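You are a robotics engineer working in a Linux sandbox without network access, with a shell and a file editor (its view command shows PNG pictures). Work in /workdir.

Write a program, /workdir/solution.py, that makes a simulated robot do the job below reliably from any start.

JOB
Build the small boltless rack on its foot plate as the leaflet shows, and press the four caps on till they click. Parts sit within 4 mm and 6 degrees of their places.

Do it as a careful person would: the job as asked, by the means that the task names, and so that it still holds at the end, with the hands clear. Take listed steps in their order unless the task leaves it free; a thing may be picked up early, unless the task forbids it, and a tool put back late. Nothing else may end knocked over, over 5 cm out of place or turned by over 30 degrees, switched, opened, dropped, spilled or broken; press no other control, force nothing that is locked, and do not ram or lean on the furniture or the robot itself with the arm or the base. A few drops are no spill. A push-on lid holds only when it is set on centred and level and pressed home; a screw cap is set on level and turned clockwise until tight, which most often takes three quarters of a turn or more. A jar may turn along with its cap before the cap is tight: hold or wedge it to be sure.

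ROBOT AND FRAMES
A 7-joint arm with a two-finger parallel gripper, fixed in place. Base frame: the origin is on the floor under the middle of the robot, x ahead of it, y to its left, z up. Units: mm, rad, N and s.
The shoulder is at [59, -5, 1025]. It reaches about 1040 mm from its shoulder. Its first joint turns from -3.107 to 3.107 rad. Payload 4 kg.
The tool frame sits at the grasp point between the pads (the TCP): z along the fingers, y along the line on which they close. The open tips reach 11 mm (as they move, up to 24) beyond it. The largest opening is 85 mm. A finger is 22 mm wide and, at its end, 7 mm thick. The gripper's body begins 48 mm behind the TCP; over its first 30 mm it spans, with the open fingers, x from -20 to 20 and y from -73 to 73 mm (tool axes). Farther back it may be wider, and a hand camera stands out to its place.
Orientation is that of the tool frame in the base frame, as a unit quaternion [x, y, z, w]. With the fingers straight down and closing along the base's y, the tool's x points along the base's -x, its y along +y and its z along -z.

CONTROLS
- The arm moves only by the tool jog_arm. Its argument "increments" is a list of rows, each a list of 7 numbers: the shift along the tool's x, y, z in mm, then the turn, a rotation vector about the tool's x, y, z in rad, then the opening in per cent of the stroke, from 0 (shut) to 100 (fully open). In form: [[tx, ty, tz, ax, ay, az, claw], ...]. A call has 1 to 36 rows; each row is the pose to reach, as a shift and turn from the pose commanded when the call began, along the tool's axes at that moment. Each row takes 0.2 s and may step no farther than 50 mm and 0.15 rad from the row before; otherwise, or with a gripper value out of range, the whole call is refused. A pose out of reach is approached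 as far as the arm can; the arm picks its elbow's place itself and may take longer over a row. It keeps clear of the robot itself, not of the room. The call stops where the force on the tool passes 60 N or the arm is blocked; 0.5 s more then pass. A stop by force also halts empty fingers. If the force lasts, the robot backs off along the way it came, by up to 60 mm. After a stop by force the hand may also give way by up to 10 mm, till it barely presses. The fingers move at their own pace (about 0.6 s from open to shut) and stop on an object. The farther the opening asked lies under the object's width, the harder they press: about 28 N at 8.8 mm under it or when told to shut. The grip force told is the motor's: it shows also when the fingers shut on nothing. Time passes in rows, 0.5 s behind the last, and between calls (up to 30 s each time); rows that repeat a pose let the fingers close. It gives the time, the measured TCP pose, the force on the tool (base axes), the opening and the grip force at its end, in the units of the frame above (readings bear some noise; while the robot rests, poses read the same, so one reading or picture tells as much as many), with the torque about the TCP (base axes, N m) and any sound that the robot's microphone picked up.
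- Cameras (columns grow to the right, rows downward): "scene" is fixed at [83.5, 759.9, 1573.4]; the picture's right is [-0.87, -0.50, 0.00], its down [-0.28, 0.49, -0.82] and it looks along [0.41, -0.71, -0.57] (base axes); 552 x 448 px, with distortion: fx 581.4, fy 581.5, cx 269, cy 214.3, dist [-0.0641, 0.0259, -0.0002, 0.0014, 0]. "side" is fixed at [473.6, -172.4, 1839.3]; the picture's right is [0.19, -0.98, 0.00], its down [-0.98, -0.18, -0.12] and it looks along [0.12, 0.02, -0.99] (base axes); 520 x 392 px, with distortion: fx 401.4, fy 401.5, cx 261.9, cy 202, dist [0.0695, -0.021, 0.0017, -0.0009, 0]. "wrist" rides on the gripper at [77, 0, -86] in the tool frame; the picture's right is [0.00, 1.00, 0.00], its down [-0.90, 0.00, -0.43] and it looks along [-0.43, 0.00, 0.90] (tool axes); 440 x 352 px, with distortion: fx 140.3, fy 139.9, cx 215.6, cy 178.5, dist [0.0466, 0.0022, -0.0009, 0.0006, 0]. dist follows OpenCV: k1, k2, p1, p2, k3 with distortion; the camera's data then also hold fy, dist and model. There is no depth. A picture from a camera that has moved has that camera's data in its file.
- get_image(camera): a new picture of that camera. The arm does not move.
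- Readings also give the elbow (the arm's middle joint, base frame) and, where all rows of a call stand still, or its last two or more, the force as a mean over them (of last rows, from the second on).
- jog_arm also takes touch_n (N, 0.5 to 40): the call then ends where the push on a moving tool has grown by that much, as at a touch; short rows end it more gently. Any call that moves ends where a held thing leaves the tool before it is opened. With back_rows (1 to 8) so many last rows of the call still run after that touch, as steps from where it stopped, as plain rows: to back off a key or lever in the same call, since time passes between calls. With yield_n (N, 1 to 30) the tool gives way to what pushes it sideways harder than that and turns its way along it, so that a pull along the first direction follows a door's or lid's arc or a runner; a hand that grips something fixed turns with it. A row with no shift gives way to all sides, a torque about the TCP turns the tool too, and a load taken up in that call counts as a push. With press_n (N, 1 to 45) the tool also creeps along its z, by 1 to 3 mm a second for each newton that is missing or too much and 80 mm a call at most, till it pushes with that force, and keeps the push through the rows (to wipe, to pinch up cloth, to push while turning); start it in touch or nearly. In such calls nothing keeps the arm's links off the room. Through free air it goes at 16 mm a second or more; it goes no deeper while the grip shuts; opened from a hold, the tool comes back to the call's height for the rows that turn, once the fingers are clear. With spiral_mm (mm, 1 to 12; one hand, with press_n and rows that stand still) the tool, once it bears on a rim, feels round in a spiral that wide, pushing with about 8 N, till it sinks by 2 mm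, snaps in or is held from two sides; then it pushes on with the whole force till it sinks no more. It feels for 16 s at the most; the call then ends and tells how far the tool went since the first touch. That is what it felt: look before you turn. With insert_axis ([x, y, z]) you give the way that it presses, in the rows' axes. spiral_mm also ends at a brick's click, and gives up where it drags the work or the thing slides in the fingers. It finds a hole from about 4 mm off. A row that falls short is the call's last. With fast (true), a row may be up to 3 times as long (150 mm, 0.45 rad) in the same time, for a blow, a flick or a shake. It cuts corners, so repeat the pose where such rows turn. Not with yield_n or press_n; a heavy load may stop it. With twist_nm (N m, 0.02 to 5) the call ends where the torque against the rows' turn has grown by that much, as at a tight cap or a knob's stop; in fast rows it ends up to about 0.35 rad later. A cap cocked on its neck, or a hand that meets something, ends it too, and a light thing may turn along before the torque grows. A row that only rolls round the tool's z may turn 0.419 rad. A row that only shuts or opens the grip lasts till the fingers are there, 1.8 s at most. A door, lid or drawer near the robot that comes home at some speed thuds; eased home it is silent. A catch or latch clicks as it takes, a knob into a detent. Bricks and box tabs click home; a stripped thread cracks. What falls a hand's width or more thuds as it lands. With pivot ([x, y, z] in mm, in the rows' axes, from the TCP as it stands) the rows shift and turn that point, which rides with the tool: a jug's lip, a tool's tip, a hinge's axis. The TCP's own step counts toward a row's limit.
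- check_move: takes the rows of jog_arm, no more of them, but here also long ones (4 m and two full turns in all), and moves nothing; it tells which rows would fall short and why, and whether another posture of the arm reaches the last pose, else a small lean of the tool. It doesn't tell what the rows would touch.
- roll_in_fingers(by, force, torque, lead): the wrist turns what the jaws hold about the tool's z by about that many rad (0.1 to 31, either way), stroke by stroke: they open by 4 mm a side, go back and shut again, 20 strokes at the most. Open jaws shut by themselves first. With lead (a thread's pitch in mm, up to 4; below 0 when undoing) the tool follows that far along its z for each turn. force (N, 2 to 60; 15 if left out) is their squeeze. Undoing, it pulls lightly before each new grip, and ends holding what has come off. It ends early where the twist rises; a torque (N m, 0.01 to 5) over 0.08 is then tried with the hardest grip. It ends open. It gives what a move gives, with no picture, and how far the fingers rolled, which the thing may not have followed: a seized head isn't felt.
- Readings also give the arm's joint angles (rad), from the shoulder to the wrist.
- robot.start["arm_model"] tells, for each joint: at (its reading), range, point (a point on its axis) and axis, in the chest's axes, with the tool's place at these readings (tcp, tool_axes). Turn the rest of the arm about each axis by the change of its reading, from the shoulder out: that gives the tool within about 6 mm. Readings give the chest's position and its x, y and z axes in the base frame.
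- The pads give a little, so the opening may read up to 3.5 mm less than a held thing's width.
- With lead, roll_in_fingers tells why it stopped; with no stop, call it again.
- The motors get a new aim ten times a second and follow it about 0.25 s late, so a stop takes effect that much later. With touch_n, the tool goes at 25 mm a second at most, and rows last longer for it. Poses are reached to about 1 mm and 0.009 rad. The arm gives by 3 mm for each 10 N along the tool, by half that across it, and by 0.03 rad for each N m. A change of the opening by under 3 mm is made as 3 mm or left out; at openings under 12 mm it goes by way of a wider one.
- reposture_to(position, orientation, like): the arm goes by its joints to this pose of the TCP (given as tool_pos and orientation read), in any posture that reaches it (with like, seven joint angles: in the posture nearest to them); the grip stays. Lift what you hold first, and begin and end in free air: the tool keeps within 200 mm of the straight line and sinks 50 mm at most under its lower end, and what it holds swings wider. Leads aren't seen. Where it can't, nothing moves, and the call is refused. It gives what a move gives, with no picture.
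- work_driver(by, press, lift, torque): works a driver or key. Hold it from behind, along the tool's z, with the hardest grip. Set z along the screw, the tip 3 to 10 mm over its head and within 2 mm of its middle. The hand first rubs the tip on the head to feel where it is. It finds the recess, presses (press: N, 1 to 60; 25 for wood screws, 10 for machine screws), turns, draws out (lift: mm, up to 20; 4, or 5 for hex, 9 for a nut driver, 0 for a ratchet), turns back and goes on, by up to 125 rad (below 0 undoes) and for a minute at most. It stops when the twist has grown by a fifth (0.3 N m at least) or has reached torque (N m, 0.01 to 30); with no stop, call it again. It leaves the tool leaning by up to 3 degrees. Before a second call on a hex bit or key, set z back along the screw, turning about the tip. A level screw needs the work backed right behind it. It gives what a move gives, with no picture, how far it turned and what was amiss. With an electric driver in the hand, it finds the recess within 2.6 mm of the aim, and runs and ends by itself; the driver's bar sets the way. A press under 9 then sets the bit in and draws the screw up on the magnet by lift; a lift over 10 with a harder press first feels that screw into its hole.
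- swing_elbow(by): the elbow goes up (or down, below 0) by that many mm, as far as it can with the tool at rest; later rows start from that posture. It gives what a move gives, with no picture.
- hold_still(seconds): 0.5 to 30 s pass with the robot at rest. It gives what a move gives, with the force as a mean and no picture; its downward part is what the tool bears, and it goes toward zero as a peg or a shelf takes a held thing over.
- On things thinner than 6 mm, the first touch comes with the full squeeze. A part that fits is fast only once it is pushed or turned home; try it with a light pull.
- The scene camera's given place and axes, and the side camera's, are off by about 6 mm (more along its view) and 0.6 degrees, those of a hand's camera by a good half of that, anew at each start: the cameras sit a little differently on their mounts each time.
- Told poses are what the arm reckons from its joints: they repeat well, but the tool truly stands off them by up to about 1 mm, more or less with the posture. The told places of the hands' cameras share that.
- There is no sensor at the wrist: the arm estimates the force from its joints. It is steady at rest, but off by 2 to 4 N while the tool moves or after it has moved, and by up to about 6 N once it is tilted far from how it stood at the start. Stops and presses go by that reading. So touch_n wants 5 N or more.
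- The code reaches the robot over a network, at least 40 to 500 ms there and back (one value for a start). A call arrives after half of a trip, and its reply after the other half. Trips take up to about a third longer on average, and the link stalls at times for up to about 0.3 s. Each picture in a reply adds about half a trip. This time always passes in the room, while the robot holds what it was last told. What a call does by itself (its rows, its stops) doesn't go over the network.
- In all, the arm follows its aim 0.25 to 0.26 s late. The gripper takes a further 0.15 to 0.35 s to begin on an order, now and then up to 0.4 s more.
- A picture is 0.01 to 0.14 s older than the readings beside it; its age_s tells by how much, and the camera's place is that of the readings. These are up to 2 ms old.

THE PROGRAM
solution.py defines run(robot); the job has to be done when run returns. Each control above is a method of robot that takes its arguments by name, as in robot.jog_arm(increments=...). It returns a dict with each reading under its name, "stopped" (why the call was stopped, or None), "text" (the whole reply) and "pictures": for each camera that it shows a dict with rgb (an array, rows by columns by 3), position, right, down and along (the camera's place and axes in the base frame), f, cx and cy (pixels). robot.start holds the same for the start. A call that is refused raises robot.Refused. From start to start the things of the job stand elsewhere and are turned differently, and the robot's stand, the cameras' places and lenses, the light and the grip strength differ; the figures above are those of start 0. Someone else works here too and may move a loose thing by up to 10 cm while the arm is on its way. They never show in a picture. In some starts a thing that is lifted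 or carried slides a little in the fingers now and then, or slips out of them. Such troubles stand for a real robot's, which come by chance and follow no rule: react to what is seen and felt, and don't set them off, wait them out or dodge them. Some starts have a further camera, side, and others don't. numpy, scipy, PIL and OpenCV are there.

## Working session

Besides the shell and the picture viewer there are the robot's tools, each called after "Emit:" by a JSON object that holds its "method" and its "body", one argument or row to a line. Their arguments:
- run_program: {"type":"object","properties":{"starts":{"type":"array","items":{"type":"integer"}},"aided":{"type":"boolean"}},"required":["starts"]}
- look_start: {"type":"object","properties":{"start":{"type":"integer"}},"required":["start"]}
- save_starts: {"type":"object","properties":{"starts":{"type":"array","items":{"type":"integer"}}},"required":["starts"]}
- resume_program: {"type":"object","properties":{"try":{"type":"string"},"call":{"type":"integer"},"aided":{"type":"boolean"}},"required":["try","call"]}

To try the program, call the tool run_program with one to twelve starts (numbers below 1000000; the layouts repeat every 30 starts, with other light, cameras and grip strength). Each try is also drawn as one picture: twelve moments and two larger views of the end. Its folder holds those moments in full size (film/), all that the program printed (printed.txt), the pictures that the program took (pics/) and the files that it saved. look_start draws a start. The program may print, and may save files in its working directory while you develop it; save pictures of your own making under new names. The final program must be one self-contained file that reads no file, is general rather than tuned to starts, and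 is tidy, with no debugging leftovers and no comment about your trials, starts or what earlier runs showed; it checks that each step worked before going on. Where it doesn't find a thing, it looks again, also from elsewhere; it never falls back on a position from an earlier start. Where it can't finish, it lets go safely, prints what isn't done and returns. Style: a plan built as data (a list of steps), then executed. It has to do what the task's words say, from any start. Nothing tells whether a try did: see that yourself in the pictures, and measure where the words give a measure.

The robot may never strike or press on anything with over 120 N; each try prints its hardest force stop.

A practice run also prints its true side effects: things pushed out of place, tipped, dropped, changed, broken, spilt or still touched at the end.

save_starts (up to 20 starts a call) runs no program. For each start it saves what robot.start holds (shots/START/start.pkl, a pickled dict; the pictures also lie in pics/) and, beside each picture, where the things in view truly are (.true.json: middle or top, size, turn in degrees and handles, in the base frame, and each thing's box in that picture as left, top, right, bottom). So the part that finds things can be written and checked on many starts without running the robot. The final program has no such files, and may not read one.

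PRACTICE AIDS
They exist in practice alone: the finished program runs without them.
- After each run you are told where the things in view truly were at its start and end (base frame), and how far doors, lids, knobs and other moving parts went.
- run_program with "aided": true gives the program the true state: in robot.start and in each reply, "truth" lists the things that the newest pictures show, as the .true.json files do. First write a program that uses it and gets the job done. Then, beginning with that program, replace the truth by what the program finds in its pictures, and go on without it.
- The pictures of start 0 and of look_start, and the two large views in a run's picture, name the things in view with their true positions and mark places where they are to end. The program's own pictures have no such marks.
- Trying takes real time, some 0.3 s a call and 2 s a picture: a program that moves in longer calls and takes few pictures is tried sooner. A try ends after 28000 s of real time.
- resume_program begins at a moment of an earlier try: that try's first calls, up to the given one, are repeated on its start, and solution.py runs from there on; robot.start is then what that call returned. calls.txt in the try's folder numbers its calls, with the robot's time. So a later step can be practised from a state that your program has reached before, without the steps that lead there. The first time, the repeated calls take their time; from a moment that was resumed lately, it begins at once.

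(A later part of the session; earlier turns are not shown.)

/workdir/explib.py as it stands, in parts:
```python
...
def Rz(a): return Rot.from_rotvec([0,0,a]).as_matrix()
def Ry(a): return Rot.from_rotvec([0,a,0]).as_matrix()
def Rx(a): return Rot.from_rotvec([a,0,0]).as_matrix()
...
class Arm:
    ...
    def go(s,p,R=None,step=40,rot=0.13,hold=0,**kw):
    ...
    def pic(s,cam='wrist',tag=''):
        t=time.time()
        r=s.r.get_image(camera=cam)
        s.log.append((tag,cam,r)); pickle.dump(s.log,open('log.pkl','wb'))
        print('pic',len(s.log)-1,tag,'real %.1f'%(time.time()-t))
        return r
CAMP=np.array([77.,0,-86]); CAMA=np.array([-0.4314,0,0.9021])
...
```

View /workdir/v1.png

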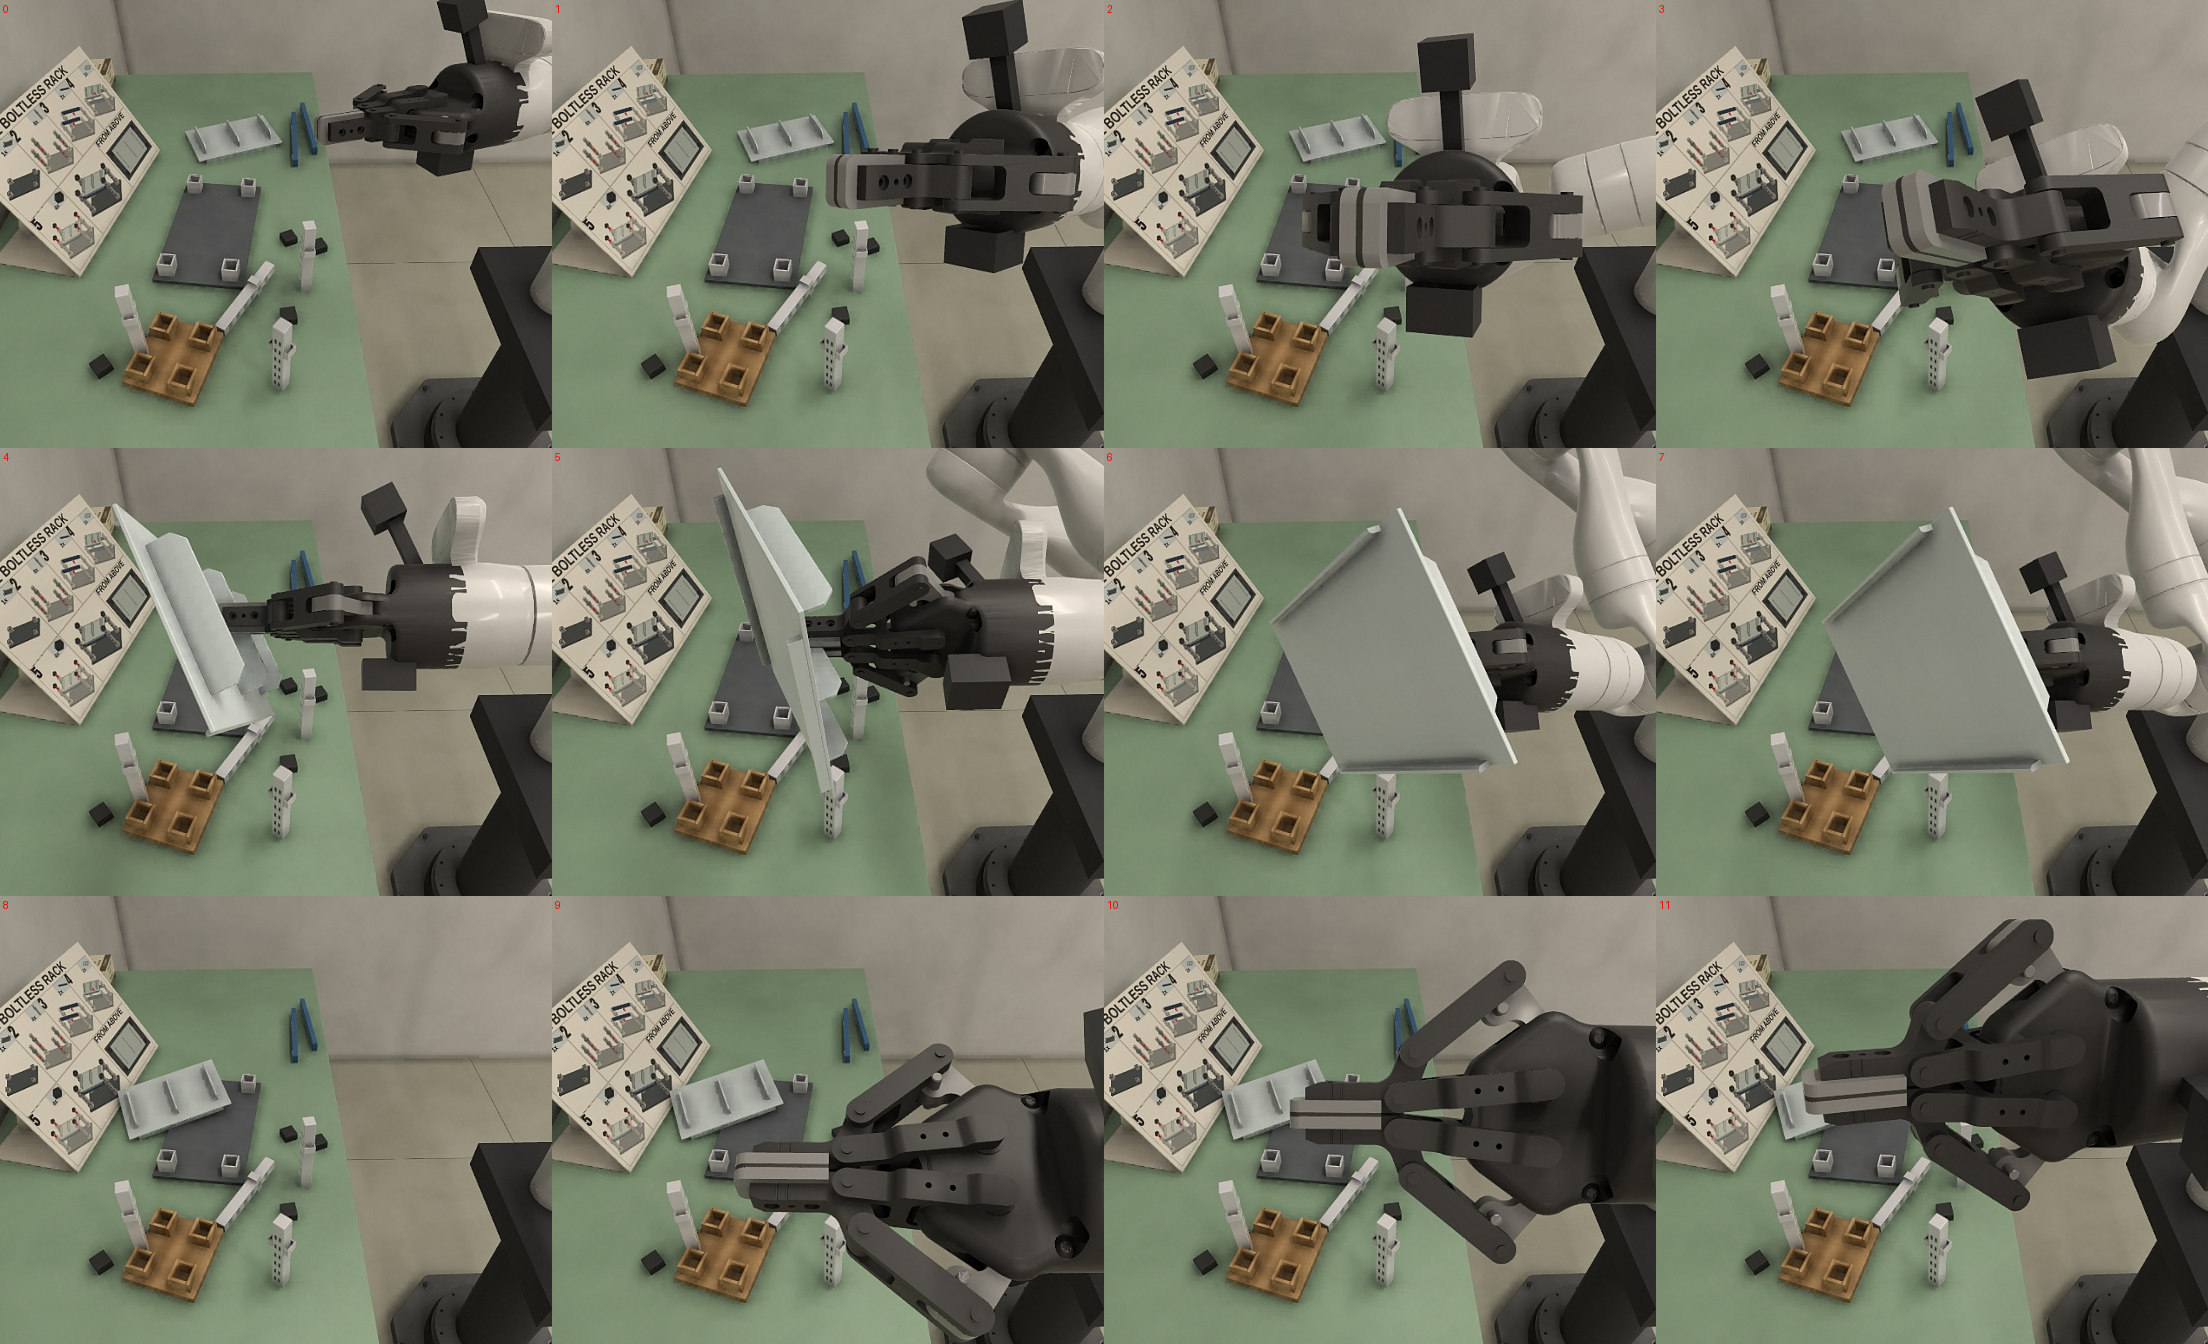

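View /workdir/v2.png

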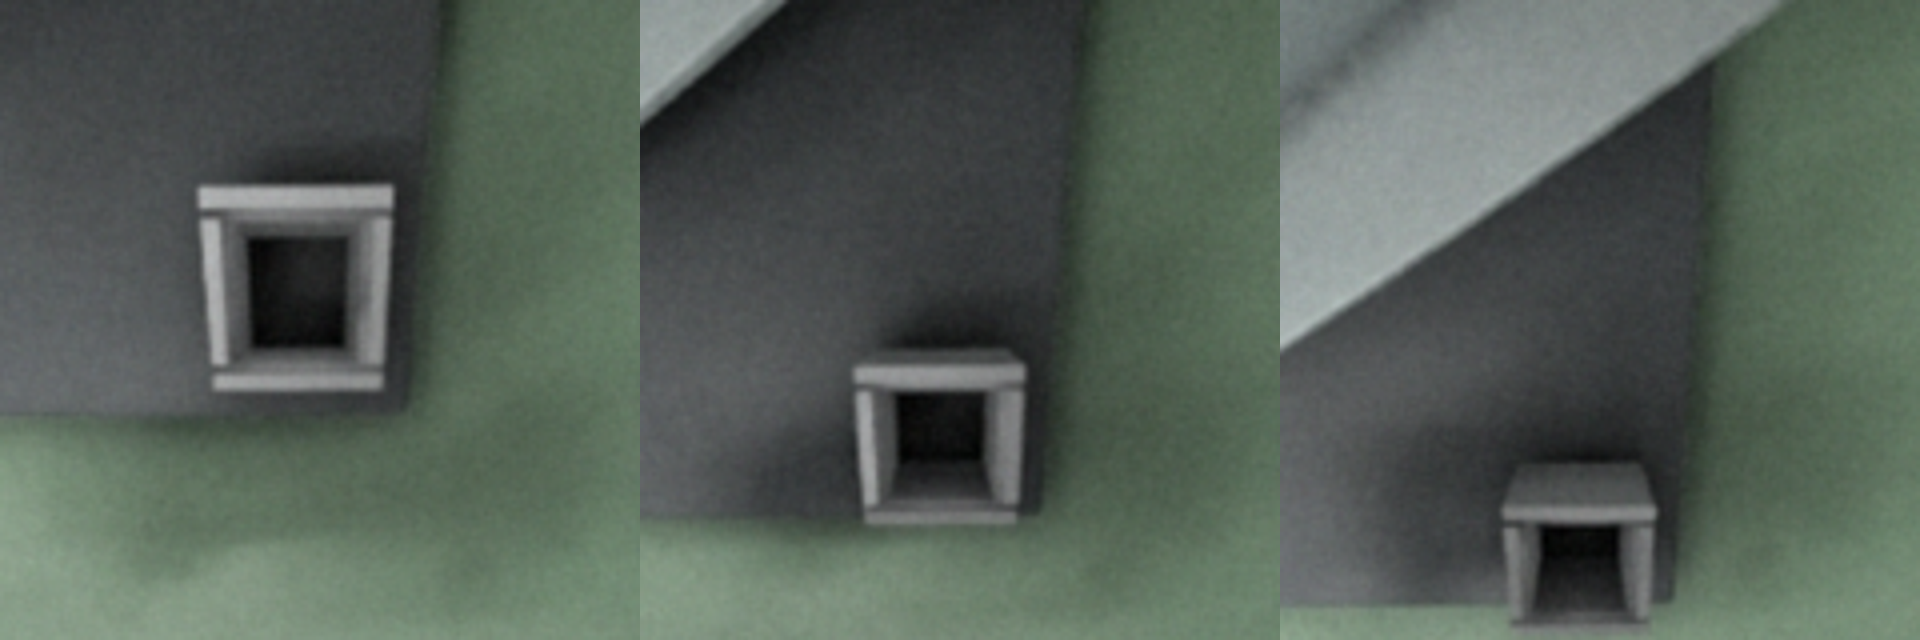

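```bash
cd /workdir; cat >> explib.py <<'E'
OUT=np.diag([1.,-1,-1])
def RR(yaw,pitch=0,roll=0): return Rz(yaw)@Rx(roll)@Ry(-pitch)@OUT
def polar(az,r,z): return np.array([60+r*math.cos(az),r*math.sin(az),z])
def unwind(a):
    q7=a.last['joint angles'][6]; az=math.atan2(a.p[1],a.p[0]-60)
    yaw=math.atan2(a.R[1,0],a.R[0,0]); d=(yaw-az+np.pi)%(2*np.pi)-np.pi
    if d*q7<0: d+=2*np.pi*np.sign(q7)
    a.go(polar(az,450,1060),RR(az+d/2),rot=0.14); a.go(a.p,RR(az),rot=0.14)
def shot(a,tag,cam='wrist'):
    last=a.last; r=a.pic(cam,tag); r['reading']={k:v for k,v in last.items() if k not in('pictures','truth')}; pickle.dump(a.log,open('log.pkl','wb'))
E
cat explib.py > solution.py; cat >> solution.py <<'E'
def run(robot):
    t0=time.time()
    a=Arm(robot); T=robot.start['truth']
    unwind(a)
    for i,az in enumerate(np.radians([55,33,11,-11,-33,-55])):
        a.go(polar(az,400,1010),RR(az+(0.4 if i%2 else -0.4),0.45),hold=1); shot(a,'A')
    shot(a,'scene','scene')
    if 'side' in robot.start['pictures']: shot(a,'side','side')
    for i,az in enumerate(np.radians([-52,-31,-10,11,32,53])):
        a.go(polar(az,660,1000),RR(az+(0.7 if i%2 else -0.7),0.3),hold=1); shot(a,'B')
    t=[t for t in T if 'foot' in t['name']][0]; c=np.array(t['centre']); az=math.atan2(c[1],c[0]-60); r=math.hypot(c[1],c[0]-60)
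    a.go(polar(az,550,1000),RR(az))
    for dy,pt in ((-1.5,0),(0,0.5),(1.5,0.0)):
        R=RR(az+dy,pt); p=np.r_[polar(az,min(r,640),0)[:2],1050]-R@CAMP
        a.go(p,R,hold=1); shot(a,'plate')
    print('REAL',t0,time.time())
E
```

```text
(no output)
```

Emit:
{"method": "run_program", "body": {
  "starts": [0,2,3,12,14,17,22,25,26,27,28,5],
  "aided": true
}}

```text
start 0: the program ran to its end; ended at 57 s after 35 calls; force stops 0; side effects: none; picture: runs/008_start0/film.png
truly, at the start (base frame, mm): rack foot plate middle [672.0, -153.0, 761.0], turned -97.0 degrees; rack post middle [841.0, -146.0, 820.0], turned -162.0 degrees; rack post middle [662.0, 55.0, 820.0], turned -134.0 degrees; rack post middle [575.0, 115.0, 837.0], turned 174.0 degrees; rack post middle [592.0, 185.0, 820.0], turned -102.0 degrees; rack beam middle [625.0, -441.0, 752.0], turned -108.0 degrees; rack beam middle [554.0, -451.0, 752.0], turned 92.0 degrees; rack deck middle [760.0, -479.0, 758.0], turned -92.0 degrees; post cap middle [568.0, 48.0, 748.0], turned 141.0 degrees; post cap middle [581.0, 116.0, 748.0], turned 49.0 degrees; post cap middle [507.0, -72.0, 748.0], turned -21.0 degrees; post cap middle [930.0, 100.0, 748.0], turned 76.0 degrees
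truly, at the end (base frame, mm): rack foot plate middle [672.0, -153.0, 761.0], turned -97.0 degrees; rack post middle [841.0, -146.0, 820.0], turned -162.0 degrees; rack post middle [662.0, 55.0, 820.0], turned -134.0 degrees; rack post middle [575.0, 115.0, 837.0], turned 174.0 degrees; rack post middle [592.0, 185.0, 820.0], turned -102.0 degrees; rack beam middle [625.0, -441.0, 752.0], turned -108.0 degrees; rack beam middle [554.0, -451.0, 752.0], turned 92.0 degrees; rack deck middle [760.0, -479.0, 758.0], turned -92.0 degrees; post cap middle [568.0, 48.0, 748.0], turned 141.0 degrees; post cap middle [581.0, 116.0, 748.0], turned 49.0 degrees; post cap middle [507.0, -72.0, 748.0], turned -21.0 degrees; post cap middle [930.0, 100.0, 748.0], turned 76.0 degrees; rack leaflet middle [1004.0, -165.0, 873.0], turned -95.0 degrees; post holder middle [773.0, 130.0, 760.0], turned -90.0 degrees
[ 431.4 -254.1 1060. ] err [-0.4 -0.5  0. ] [-0.0006 -0.0019 -0.001 ] F [-0.2, -1.1, 0.6] w 85.3 0.1 t 5.1 None real 0.9 []
go [ 289.4  327.7 1010. ] err [-0.   0.6  0.2] [ 0.0007 -0.0009  0.0012] F [-1.8, -0.8, 0.6] w 85.3 0.2 t 9.4 None real 1.6 []
pic 0 A real 0.6
go [ 395.5  217.9 1010. ] err [ 0.4  0.2 -0.4] [-0.0019 -0.0031 -0.0009] F [-2.2, -1.3, 0.4] w 85.3 0.0 t 12.2 None real 0.8 []
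pic 1 A real 0.6
go [ 452.7   76.3 1010. ] err [0.7 0.1 0.4] [-0.0022  0.0002  0.0021] F [-1.4, 0.0, 1.8] w 85.3 0.0 t 15.1 None real 2.3 []
pic 2 A real 0.6
go [ 452.7  -76.3 1010. ] err [-0.1 -0.4  0.4] [0.0036 0.0004 0.0003] F [-2.1, -1.0, 1.8] w 85.3 0.1 t 17.8 None real 1.8 []
pic 3 A real 1.0
go [ 395.5 -217.9 1010. ] err [ 0.2 -0.5  0. ] [-0.0037 -0.0001  0.0014] F [0.0, 0.4, 0.4] w 85.3 0.0 t 20.6 None real 1.6 []
pic 4 A real 0.7
go [ 289.4 -327.7 1010. ] err [0.1 0.2 0.1] [-0.0024  0.0016  0.0001] F [-2.4, 0.2, 1.7] w 85.3 0.1 t 23.3 None real 1.6 []
pic 5 A real 0.9
pic 6 scene real 0.9
pic 7 side real 0.7
go [ 466.3 -520.1 1000. ] err [-0.2 -0.4 -0.1] [ 0.0006 -0.0015 -0.0016] F [0.5, 0.4, 0.5] w 85.3 0.1 t 26.2 None real 1.7 []
pic 8 B real 1.2
go [ 625.7 -339.9 1000. ] err [-0.2  0.1  0.1] [0.0018 0.0041 0.0013] F [-1.9, -0.6, -0.2] w 85.3 0.0 t 29.9 None real 2.0 []
pic 9 B real 1.0
go [ 710.  -114.6 1000. ] err [0.2 0.4 0.7] [ 0.0019 -0.0022  0.0001] F [-1.5, 0.1, 1.7] w 85.3 0.1 t 32.5 None real 1.5 []
pic 10 B real 0.8
go [ 707.9  125.9 1000. ] err [-0.1 -0.2 -0.2] [0.0009 0.0041 0.0042] F [-1.6, -1.2, -0.4] w 85.3 0.0 t 36.1 None real 1.7 []
pic 11 B real 1.1
go [ 619.7  349.7 1000. ] err [-0.2 -0.  -0.6] [ 0.0028 -0.0002  0.0022] F [-1.7, 0.3, 0.7] w 85.3 0.1 t 38.6 None real 1.9 []
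pic 12 B real 1.0
go [ 457.2  527.1 1000. ] err [-0.2 -0.1 -0.5] [-0.006   0.0016  0.0004] F [-1.4, -0.3, -1.0] w 85.3 0.0 t 42.2 None real 2.4 []
pic 13 B real 1.6
go [ 593.6 -133.4 1000. ] err [ 0.3 -0.5 -0.5] [ 0.0017 -0.0022  0.0005] F [-0.1, 0.6, 0.5] w 85.3 0.0 t 46.4 None real 3.1 []
go [685.3 -77.2 964. ] err [ 0.3 -0.5 -0.3] [0.     0.     0.0013] F [-0.5, -0.7, -0.8] w 85.3 0.1 t 49.5 None real 2.0 []
pic 14 plate real 1.4
go [ 646.4 -146.6  937.6] err [-0.1 -0.1  0.6] [-0.0025 -0.0067  0.0004] F [-1.6, -0.5, 0.3] w 85.3 0.1 t 53.0 None real 1.5 []
pic 15 plate real 0.7
go [ 648.1 -226.2  964. ] err [-0.1 -0.4 -0.8] [ 0.0012 -0.0016 -0.0008] F [-0.5, 0.6, -0.8] w 85.3 0.0 t 56.4 None real 2.9 []
pic 16 plate real 2.9
REAL 1798129301.3414366 1798129351.3055708

start 2: the program ran to its end; ended at 56 s after 35 calls; force stops 0; side effects: none; picture: runs/008_start2/film.png
truly, at the start (base frame, mm): rack foot plate middle [555.0, -137.0, 761.0], turned -62.0 degrees; rack post middle [499.0, 118.0, 820.0], turned 107.0 degrees; rack post middle [584.0, 151.0, 820.0], turned -138.0 degrees; rack post middle [437.0, 191.0, 756.0], turned 85.0 degrees; rack post middle [775.0, 179.0, 820.0], turned -79.0 degrees; rack beam middle [514.0, -437.0, 752.0], turned -95.0 degrees; rack beam middle [462.0, -471.0, 752.0], turned -97.0 degrees; rack deck middle [680.0, -476.0, 758.0], turned -53.0 degrees; post cap middle [802.0, 272.0, 748.0], turned 39.0 degrees; post cap middle [766.0, 119.0, 748.0], turned 76.0 degrees; post cap middle [579.0, 213.0, 748.0], turned 131.0 degrees; post cap middle [473.0, 299.0, 748.0], turned 91.0 degrees; post holder middle [673.0, 130.0, 760.0], turned -90.0 degrees
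truly, at the end (base frame, mm): rack foot plate middle [555.0, -137.0, 761.0], turned -62.0 degrees; rack post middle [499.0, 118.0, 820.0], turned 107.0 degrees; rack post middle [584.0, 151.0, 820.0], turned -138.0 degrees; rack post middle [437.0, 191.0, 756.0], turned 85.0 degrees; rack post middle [775.0, 179.0, 820.0], turned -79.0 degrees; rack beam middle [514.0, -437.0, 752.0], turned -95.0 degrees; rack beam middle [462.0, -471.0, 752.0], turned -97.0 degrees; rack deck middle [680.0, -476.0, 758.0], turned -53.0 degrees; post cap middle [802.0, 272.0, 748.0], turned 39.0 degrees; post cap middle [766.0, 119.0, 748.0], turned 76.0 degrees; post cap middle [579.0, 213.0, 748.0], turned 131.0 degrees; post cap middle [473.0, 299.0, 748.0], turned 91.0 degrees; post holder middle [673.0, 130.0, 760.0], turned -90.0 degrees; rack leaflet middle [940.0, -82.0, 873.0], turned -77.0 degrees
6.3  170.7 1060. ] err [-0.   0.2 -0.5] [0.0039 0.0008 0.0013] F [2.8, -1.9, -0.6] w 85.1 0.1 t 5.2 None real 0.9 []
go [ 289.4  327.7 1010. ] err [-0.8 -0.1 -0.7] [-0.0008  0.0027  0.0033] F [1.8, -2.4, 1.1] w 85.1 0.1 t 7.5 None real 1.1 []
pic 0 A real 0.8
go [ 395.5  217.9 1010. ] err [ 0.2 -0.6 -0.3] [-0.0009  0.0014  0.0047] F [1.4, -1.9, 1.9] w 85.1 0.0 t 10.3 None real 0.8 []
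pic 1 A real 0.6
go [ 452.7   76.3 1010. ] err [ 0.1 -0.6 -0.2] [-0.002   0.0022  0.002 ] F [3.8, -1.3, 1.7] w 85.1 0.0 t 13.2 None real 1.3 []
pic 2 A real 0.8
go [ 452.7  -76.3 1010. ] err [ 0.7 -0.7  1. ] [-0.0032  0.0012  0.0031] F [-0.7, -0.9, 1.7] w 85.1 0.1 t 15.9 None real 2.0 []
pic 3 A real 1.0
go [ 395.5 -217.9 1010. ] err [ 0.3 -0.6  0.7] [-0.0011 -0.0037  0.0024] F [2.1, -2.7, 1.0] w 85.1 0.1 t 18.9 None real 2.4 []
pic 4 A real 0.8
go [ 289.4 -327.7 1010. ] err [-0.1 -1.   0.5] [ 0.0023  0.0023 -0.001 ] F [2.4, -2.4, 3.0] w 85.1 0.0 t 21.6 None real 1.3 []
pic 5 A real 1.3
pic 6 scene real 0.8
pic 7 side real 0.8
go [ 466.3 -520.1 1000. ] err [ 0.9 -0.7  0. ] [0.0005 0.0047 0.0017] F [2.5, -1.2, 0.4] w 85.1 0.0 t 24.5 None real 1.9 []
pic 8 B real 0.7
go [ 625.7 -339.9 1000. ] err [0.4 0.  0.2] [-0.0024 -0.0005  0.0048] F [0.6, -3.1, -0.7] w 85.1 0.2 t 28.2 None real 2.0 []
pic 9 B real 1.1
go [ 710.  -114.6 1000. ] err [ 0.4 -0.1 -0.9] [-0.004   0.0053  0.0032] F [1.2, -4.0, 0.1] w 85.1 0.0 t 30.9 None real 1.4 []
pic 10 B real 0.7
go [ 707.9  125.9 1000. ] err [ 0.3 -0.2 -0.7] [-0.003   0.0007 -0.0038] F [0.5, -1.3, 1.2] w 85.1 0.2 t 34.7 None real 2.0 []
pic 11 B real 1.1
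go [ 619.7  349.7 1000. ] err [-0.2  0.7 -0.7] [-0.0049  0.0024  0.001 ] F [1.9, -2.2, 1.8] w 85.1 0.0 t 37.2 None real 1.9 []
pic 12 B real 1.0
go [ 457.2  527.1 1000. ] err [-0.4  0.  -1. ] [-0.0004  0.0017  0.0004] F [2.8, -2.7, 2.2] w 85.1 0.1 t 40.9 None real 2.5 []
pic 13 B real 1.7
go [ 590.1 -146.7 1000. ] err [ 0.5 -0.7  0.2] [-0.0012  0.0062 -0.0047] F [2.2, -1.2, 1.7] w 85.1 0.0 t 45.2 None real 3.1 []
go [570.2 -61.5 964. ] err [ 0.1 -0.7 -0.2] [-0.0003 -0.0028  0.0023] F [2.0, -4.1, 2.0] w 85.1 0.0 t 48.4 None real 2.1 []
pic 14 plate real 1.7
go [ 529.6 -130.   937.6] err [-0.  -0.2 -0.5] [ 0.0021 -0.002   0.0015] F [0.1, -2.3, -0.4] w 85.1 0.0 t 52.0 None real 2.2 []
pic 15 plate real 0.8
go [ 529.3 -209.6  964. ] err [ 0.3 -0.4 -0.1] [-0.0016 -0.0012 -0.0002] F [1.5, -2.4, 0.4] w 85.1 0.1 t 55.5 None real 2.1 []
pic 16 plate real 2.4
REAL 1798129301.8663814 1798129351.7817473

start 3: the program ran to its end; ended at 60 s after 35 calls; force stops 0; side effects: none; picture: runs/008_start3/film.png
truly, at the start (base frame, mm): rack foot plate middle [575.0, -122.0, 761.0], turned -102.0 degrees; rack post middle [613.0, 159.0, 836.0], turned 163.0 degrees; rack post middle [724.0, -156.0, 820.0], turned 151.0 degrees; rack post middle [731.0, -32.0, 820.0], turned 49.0 degrees; rack post middle [455.0, 99.0, 820.0], turned -102.0 degrees; rack beam middle [565.0, -468.0, 752.0], turned 87.0 degrees; rack beam middle [485.0, -489.0, 752.0], turned -85.0 degrees; rack deck middle [729.0, -399.0, 758.0], turned -13.0 degrees; post cap middle [775.0, 121.0, 748.0], turned -62.0 degrees; post cap middle [509.0, 229.0, 748.0], turned -103.0 degrees; post cap middle [431.0, 253.0, 748.0], turned 162.0 degrees; post cap middle [500.0, -319.0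, 748.0], turned -4.0 degrees; post holder middle [621.0, 156.0, 760.0], turned -90.0 degrees
truly, at the end (base frame, mm): rack foot plate middle [575.0, -122.0, 761.0], turned -102.0 degrees; rack post middle [613.0, 159.0, 836.0], turned 163.0 degrees; rack post middle [724.0, -156.0, 820.0], turned 151.0 degrees; rack post middle [731.0, -32.0, 820.0], turned 49.0 degrees; rack post middle [455.0, 99.0, 820.0], turned -102.0 degrees; rack beam middle [565.0, -468.0, 752.0], turned 87.0 degrees; rack beam middle [485.0, -489.0, 752.0], turned -85.0 degrees; rack deck middle [729.0, -399.0, 758.0], turned -13.0 degrees; post cap middle [775.0, 121.0, 748.0], turned -62.0 degrees; post cap middle [509.0, 229.0, 748.0], turned -103.0 degrees; post cap middle [431.0, 253.0, 748.0], turned 162.0 degrees; post cap middle [500.0, -319.0, 748.0], turned -4.0 degrees; post holder middle [621.0, 156.0, 760.0], turned -90.0 degrees; rack leaflet middle [929.0, -60.0, 873.0], turned -85.0 degrees
122.9 1060. ] err [ 0.3 -0.   0.4] [-0.002   0.0003 -0.0004] F [-0.9, 1.1, -1.8] w 85.2 0.1 t 5.6 None real 1.5 []
go [ 289.4  327.7 1010. ] err [-0.4  0.9  0.2] [-0.0032  0.     -0.0014] F [-2.4, 0.8, 0.6] w 85.2 0.0 t 9.2 None real 2.8 []
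pic 0 A real 1.6
go [ 395.5  217.9 1010. ] err [-0.2 -0.1  0.5] [-0.0009  0.0002 -0.0029] F [-2.5, 0.9, -1.1] w 85.2 0.0 t 12.1 None real 1.4 []
pic 1 A real 1.2
go [ 452.7   76.3 1010. ] err [0.4 0.5 0.6] [ 0.0002 -0.0044 -0.0015] F [-3.0, 2.4, -0.4] w 85.2 0.1 t 15.1 None real 1.8 []
pic 2 A real 1.1
go [ 452.7  -76.3 1010. ] err [ 0.  -0.3  0.2] [0.0034 0.0023 0.0004] F [-2.4, 0.1, -0.3] w 85.2 0.0 t 17.9 None real 1.5 []
pic 3 A real 1.6
go [ 395.5 -217.9 1010. ] err [-0.3 -0.5 -0.1] [ 0.0004 -0.004   0.0054] F [0.8, 2.5, 1.2] w 85.2 0.1 t 20.9 None real 1.9 []
pic 4 A real 1.2
go [ 289.4 -327.7 1010. ] err [-0.   0.1  0.4] [-0.0032 -0.0027 -0.002 ] F [-1.2, 3.8, -0.3] w 85.2 0.1 t 23.8 None real 1.7 []
pic 5 A real 2.2
pic 6 scene real 1.3
pic 7 side real 0.9
go [ 466.3 -520.1 1000. ] err [ 0.2 -0.  -0.6] [ 0.0018  0.0001 -0.0004] F [1.5, 3.1, -0.7] w 85.2 0.0 t 27.0 None real 2.2 []
pic 8 B real 1.1
go [ 625.7 -339.9 1000. ] err [-0.  -0.2  0.2] [-0.002   0.0019  0.0007] F [-1.9, 0.5, -1.2] w 85.2 0.0 t 30.8 None real 1.8 []
pic 9 B real 1.8
go [ 710.  -114.6 1000. ] err [-0.4  0.4  0.8] [-0.     -0.0016 -0.001 ] F [-3.2, 2.5, -1.6] w 85.2 0.1 t 33.6 None real 1.4 []
pic 10 B real 1.0
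go [ 707.9  125.9 1000. ] err [ 0.6 -0.1  0.6] [ 0.0021 -0.0016 -0.0009] F [-2.2, -0.5, -0.4] w 85.2 0.1 t 37.5 None real 2.1 []
pic 11 B real 1.3
go [ 619.7  349.7 1000. ] err [-0.1  0.4  0.1] [ 0.0011 -0.     -0.0001] F [-0.3, 2.1, -1.0] w 85.2 0.1 t 40.1 None real 1.4 []
pic 12 B real 0.8
go [ 457.2  527.1 1000. ] err [-0.2 -0.2  0.9] [ 0.0013 -0.005  -0.002 ] F [0.7, -1.1, 0.0] w 85.2 0.1 t 44.0 None real 2.3 []
pic 13 B real 1.4
go [ 595.2 -126.8 1000. ] err [0.  0.5 0.2] [-0.0037  0.0025  0.    ] F [-0.5, -0.1, -0.6] w 85.2 0.1 t 49.0 None real 3.2 []
go [587.4 -46.  964. ] err [0.2 0.7 0.7] [-0.0002 -0.0028 -0.0011] F [-1.3, 1.2, -0.7] w 85.2 0.1 t 52.9 None real 1.6 []
pic 14 plate real 0.9
go [ 549.4 -115.9  937.6] err [-0.4  0.7  1.2] [-0.0025  0.002   0.0003] F [-2.8, 2.7, 0.4] w 85.2 0.2 t 56.6 None real 1.6 []
pic 15 plate real 0.5
go [ 552.  -195.5  964. ] err [-0.4 -0.1  0.5] [-0.0028  0.0004  0.0024] F [-0.2, 2.5, -1.1] w 85.2 0.0 t 60.2 None real 2.3 []
pic 16 plate real 1.1
REAL 1798129319.5421546 1798129375.099977

start 12: the program ran to its end; ended at 60 s after 35 calls; force stops 0; side effects: none; picture: runs/008_start12/film.png
truly, at the start (base frame, mm): rack foot plate middle [488.0, -216.0, 761.0], turned -109.0 degrees; rack post middle [353.0, 38.0, 820.0], turned 128.0 degrees; rack post middle [679.0, -251.0, 820.0], turned 55.0 degrees; rack post middle [489.0, -4.0, 820.0], turned -108.0 degrees; rack post middle [701.0, 13.0, 756.0], turned -177.0 degrees; rack beam middle [475.0, -507.0, 752.0], turned -85.0 degrees; rack beam middle [402.0, -543.0, 752.0], turned -79.0 degrees; rack deck middle [635.0, -585.0, 758.0], turned -27.0 degrees; post cap middle [745.0, 145.0, 748.0], turned -51.0 degrees; post cap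 middle [420.0, 47.0, 748.0], turned -128.0 degrees; post cap middle [645.0, -46.0, 748.0], turned 92.0 degrees; post cap middle [611.0, 188.0, 748.0], turned -95.0 degrees; post holder middle [558.0, 56.0, 760.0], turned -87.0 degrees; rack leaflet middle [889.0, -147.0, 873.0], turned -86.0 degrees
truly, at the end (base frame, mm): rack foot plate middle [488.0, -216.0, 761.0], turned -109.0 degrees; rack post middle [353.0, 38.0, 820.0], turned 128.0 degrees; rack post middle [679.0, -251.0, 820.0], turned 55.0 degrees; rack post middle [489.0, -4.0, 820.0], turned -108.0 degrees; rack post middle [701.0, 13.0, 756.0], turned -177.0 degrees; rack beam middle [475.0, -507.0, 752.0], turned -85.0 degrees; rack beam middle [402.0, -543.0, 752.0], turned -79.0 degrees; rack deck middle [635.0, -585.0, 758.0], turned -27.0 degrees; post cap middle [745.0, 145.0, 748.0], turned -51.0 degrees; post cap middle [420.0, 47.0, 748.0], turned -128.0 degrees; post cap middle [645.0, -46.0, 748.0], turned 92.0 degrees; post cap middle [611.0, 188.0, 748.0], turned -95.0 degrees; post holder middle [558.0, 56.0, 760.0], turned -87.0 degrees
r [ 0.2 -0.6  0.3] [ 0.002  -0.0002  0.0034] F [-0.2, 0.7, 0.1] w 85.1 0.0 t 5.5 None real 1.1 []
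go [ 289.4  327.7 1010. ] err [ 0.7 -0.7 -0.2] [-0.0003 -0.0012 -0.003 ] F [-2.0, -0.2, -2.7] w 85.1 0.1 t 9.6 None real 2.7 []
pic 0 A real 0.8
go [ 395.5  217.9 1010. ] err [-0.5  0.1  0.4] [-0.0054 -0.0005 -0.0008] F [-0.6, -0.1, -1.9] w 85.1 0.1 t 13.1 None real 2.0 []
pic 1 A real 1.3
go [ 452.7   76.3 1010. ] err [-0.7 -0.3 -0.2] [ 0.003  -0.0007 -0.0031] F [0.8, 0.3, -1.9] w 85.1 0.1 t 15.9 None real 1.6 []
pic 2 A real 0.7
go [ 452.7  -76.3 1010. ] err [ 0.  -0.5  0.2] [ 0.0015 -0.0022  0.002 ] F [-0.3, 0.5, -0.9] w 85.1 0.1 t 18.6 None real 1.9 []
pic 3 A real 1.2
go [ 395.5 -217.9 1010. ] err [-0.4 -0.5  0.5] [-0.0037 -0.0001  0.0014] F [1.0, 1.2, -0.6] w 85.1 0.0 t 21.5 None real 1.3 []
pic 4 A real 0.8
go [ 289.4 -327.7 1010. ] err [-0.4 -0.2  0.3] [0.0013 0.0005 0.001 ] F [-0.4, -0.9, -0.6] w 85.1 0.0 t 24.2 None real 1.5 []
pic 5 A real 0.9
pic 6 scene real 0.6
pic 7 side real 0.6
go [ 466.3 -520.1 1000. ] err [-0.3 -0.2 -0.1] [ 0.0005  0.0039 -0.0039] F [-0.6, -0.2, -1.2] w 85.1 0.0 t 27.1 None real 1.6 []
pic 8 B real 0.6
go [ 625.7 -339.9 1000. ] err [-0.7 -0.4 -0.1] [ 0.0003  0.002  -0.001 ] F [-0.6, 0.0, -0.4] w 85.1 0.0 t 30.7 None real 2.4 []
pic 9 B real 0.7
go [ 710.  -114.6 1000. ] err [-0.8 -0.4 -0.1] [-0.0038 -0.0042  0.0008] F [-0.2, -0.5, -1.2] w 85.1 0.1 t 33.4 None real 1.6 []
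pic 10 B real 0.5
go [ 707.9  125.9 1000. ] err [-0.2  0.1  0.6] [-0.0037 -0.0047  0.0027] F [-0.2, 0.0, -1.3] w 85.1 0.0 t 37.0 None real 1.9 []
pic 11 B real 0.7
go [ 619.7  349.7 1000. ] err [-0.7  0.2  0.1] [-0.0035 -0.0057  0.0014] F [-0.8, 0.8, -1.0] w 85.1 0.1 t 39.5 None real 1.0 []
pic 12 B real 0.7
go [ 457.2  527.1 1000. ] err [-0.1  0.1 -0.9] [-0.0031 -0.0039 -0.0004] F [-1.9, 0.5, -0.4] w 85.1 0.1 t 43.2 None real 1.7 []
pic 13 B real 0.7
go [ 551.  -247.8 1000. ] err [-0.1  0.9 -0.1] [ 0.0029  0.0034 -0.0008] F [0.3, 0.3, -1.2] w 85.1 0.1 t 48.6 None real 3.2 []
go [ 517.7 -145.   964. ] err [-0.3 -0.5  0. ] [-0.0022 -0.0039 -0.0021] F [0.0, 1.3, -0.6] w 85.1 0.0 t 52.5 None real 2.6 []
pic 14 plate real 0.6
go [ 464.5 -204.1  937.6] err [ 0.1 -0.1  0.2] [ 0.0017 -0.0008  0.0034] F [0.0, 0.2, -1.7] w 85.1 0.1 t 56.0 None real 2.2 []
pic 15 plate real 0.8
go [ 448.5 -282.1  964. ] err [-0.4 -0.5 -0.3] [-0.0027  0.0008  0.0002] F [-1.0, 0.8, -2.4] w 85.1 0.0 t 59.5 None real 1.8 []
pic 16 plate real 0.6
REAL 1798129368.5965564 1798129414.6092534

start 14: the program ran to its end; ended at 72 s after 35 calls; force stops 0; side effects: none; picture: runs/008_start14/film.png
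truly, at the start (base frame, mm): rack foot plate middle [629.0, -117.0, 761.0], turned 1.0 degrees; rack post middle [466.0, 228.0, 820.0], turned 35.0 degrees; rack post middle [534.0, 314.0, 820.0], turned -4.0 degrees; rack post middle [477.0, 50.0, 820.0], turned -139.0 degrees; rack post middle [562.0, 16.0, 820.0], turned -67.0 degrees; rack beam middle [495.0, -383.0, 752.0], turned 88.0 degrees; rack beam middle [409.0, -540.0, 752.0], turned 93.0 degrees; rack deck middle [717.0, -471.0, 758.0], turned 150.0 degrees; post cap middle [418.0, 42.0, 748.0], turned -55.0 degrees; post cap middle [691.0, 36.0, 748.0], turned -2.0 degrees; post cap middle [532.0, 23.0, 748.0], turned -89.0 degrees; post cap middle [801.0, 206.0, 748.0], turned 68.0 degrees; post holder middle [673.0, 130.0, 760.0], turned -90.0 degrees; rack leaflet middle [914.0, -63.0, 873.0], turned -84.0 degrees
truly, at the end (base frame, mm): rack foot plate middle [629.0, -117.0, 761.0], turned 1.0 degrees; rack post middle [466.0, 228.0, 820.0], turned 35.0 degrees; rack post middle [534.0, 314.0, 820.0], turned -4.0 degrees; rack post middle [477.0, 50.0, 820.0], turned -139.0 degrees; rack post middle [562.0, 16.0, 820.0], turned -67.0 degrees; rack beam middle [495.0, -383.0, 752.0], turned 88.0 degrees; rack beam middle [409.0, -540.0, 752.0], turned 93.0 degrees; rack deck middle [717.0, -471.0, 758.0], turned 150.0 degrees; post cap middle [418.0, 42.0, 748.0], turned -55.0 degrees; post cap middle [691.0, 36.0, 748.0], turned -2.0 degrees; post cap middle [532.0, 23.0, 748.0], turned -89.0 degrees; post cap middle [801.0, 206.0, 748.0], turned 68.0 degrees; rack leaflet middle [914.0, -63.0, 873.0], turned -84.0 degrees; post holder middle [673.0, 130.0, 760.0], turned -90.0 degrees
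 [-0.1  0.  -0.2] [ 0.004   0.0001 -0.0044] F [-3.1, -0.7, -2.4] w 85.3 0.0 t 6.5 None real 1.3 []
go [ 289.4  327.7 1010. ] err [-0.3  1.3  0. ] [-0.0008 -0.0013 -0.0011] F [-1.8, 0.5, -0.6] w 85.3 0.1 t 9.7 None real 2.5 []
pic 0 A real 1.2
go [ 395.5  217.9 1010. ] err [0.4 0.5 0.1] [-0.0002 -0.0022 -0.0005] F [-0.7, -0.3, -1.5] w 85.3 0.1 t 13.2 None real 2.2 []
pic 1 A real 1.2
go [ 452.7   76.3 1010. ] err [0.  0.5 0.5] [ 0.0026 -0.0007 -0.0011] F [-1.5, -0.9, -1.2] w 85.3 0.0 t 16.9 None real 1.9 []
pic 2 A real 1.1
go [ 452.7  -76.3 1010. ] err [-0.1 -0.4 -0.1] [ 0.0026 -0.0041 -0.002 ] F [-1.4, 0.4, -1.1] w 85.3 0.1 t 20.4 None real 1.7 []
pic 3 A real 1.0
go [ 395.5 -217.9 1010. ] err [-0.3  0.4  0. ] [-0.0024  0.0014 -0.0005] F [-3.8, 1.4, -1.6] w 85.3 0.0 t 24.1 None real 2.0 []
pic 4 A real 0.8
go [ 289.4 -327.7 1010. ] err [-0.3 -0.   0.5] [ 0.001  -0.0039 -0.0031] F [-2.5, -0.9, -1.5] w 85.3 0.1 t 27.5 None real 1.7 []
pic 5 A real 1.2
pic 6 scene real 1.0
pic 7 side real 1.0
go [ 466.3 -520.1 1000. ] err [-0.2 -0.  -0.4] [ 0.0019  0.0029 -0.0009] F [-3.9, -0.2, -2.9] w 85.3 0.1 t 32.1 None real 1.8 []
pic 8 B real 0.6
go [ 625.7 -339.9 1000. ] err [-0.   0.   0.1] [0.0041 0.0004 0.0016] F [-2.3, 0.3, -2.1] w 85.3 0.2 t 36.5 None real 2.4 []
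pic 9 B real 0.8
go [ 710.  -114.6 1000. ] err [-0.2 -0.9 -0.3] [-0.0033 -0.     -0.0033] F [-4.4, 0.7, -3.0] w 85.3 0.1 t 40.5 None real 1.8 []
pic 10 B real 0.7
go [ 707.9  125.9 1000. ] err [ 0.   0.4 -0.6] [-0.0016  0.001   0.0009] F [-0.9, -1.0, -2.5] w 85.3 0.0 t 45.7 None real 2.5 []
pic 11 B real 0.9
go [ 619.7  349.7 1000. ] err [ 0.1  0.2 -0.5] [-0.0011 -0.0038 -0.0003] F [-1.5, -1.2, -1.6] w 85.3 0.1 t 49.2 None real 1.9 []
pic 12 B real 0.7
go [ 457.2  527.1 1000. ] err [ 0.5  0.  -0.6] [-0.0018  0.0003  0.0002] F [-1.5, -0.5, -1.9] w 85.3 0.0 t 53.7 None real 2.5 []
pic 13 B real 1.0
go [ 598.7 -110.8 1000. ] err [ 0.3 -0.2 -0.2] [ 0.0084  0.0032 -0.0015] F [0.3, -0.1, -2.1] w 85.3 0.2 t 58.6 None real 2.5 []
go [639.1 -40.7 964. ] err [-0.   0.5 -0.3] [ 0.0028 -0.0002  0.0004] F [-2.1, -1.0, -3.0] w 85.3 0.1 t 62.1 None real 2.2 []
pic 14 plate real 1.0
go [ 603.2 -111.7  937.6] err [-0.1 -0.3 -0.4] [ 0.0023 -0.0019 -0.0012] F [-3.1, 0.1, -2.3] w 85.3 0.1 t 66.5 None real 2.1 []
pic 15 plate real 0.7
go [ 608.2 -191.1  964. ] err [-0.3 -0.1 -0.4] [ 0.0012 -0.0016 -0.003 ] F [-2.1, 0.1, -1.1] w 85.3 0.1 t 70.7 None real 1.9 []
pic 16 plate real 1.1
REAL 1798129368.9117634 1798129421.1961088

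start 17: the program ran to its end; ended at 70 s after 35 calls; force stops 0; side effects: none; picture: runs/008_start17/film.png
truly, at the start (base frame, mm): rack foot plate middle [628.0, -135.0, 761.0], turned -179.0 degrees; rack post middle [476.0, 9.0, 820.0], turned -99.0 degrees; rack post middle [765.0, 35.0, 750.0], turned 16.0 degrees; rack post middle [685.0, -15.0, 756.0], turned -28.0 degrees; rack post middle [577.0, 273.0, 820.0], turned 2.0 degrees; rack beam middle [637.0, -290.0, 752.0], turned -169.0 degrees; rack beam middle [470.0, -368.0, 752.0], turned 108.0 degrees; rack deck middle [682.0, -519.0, 758.0], turned 70.0 degrees; post cap middle [498.0, 259.0, 748.0], turned -67.0 degrees; post cap middle [433.0, -22.0, 748.0], turned 6.0 degrees; post cap middle [463.0, 112.0, 748.0], turned -54.0 degrees; post cap middle [781.0, 181.0, 748.0], turned 52.0 degrees
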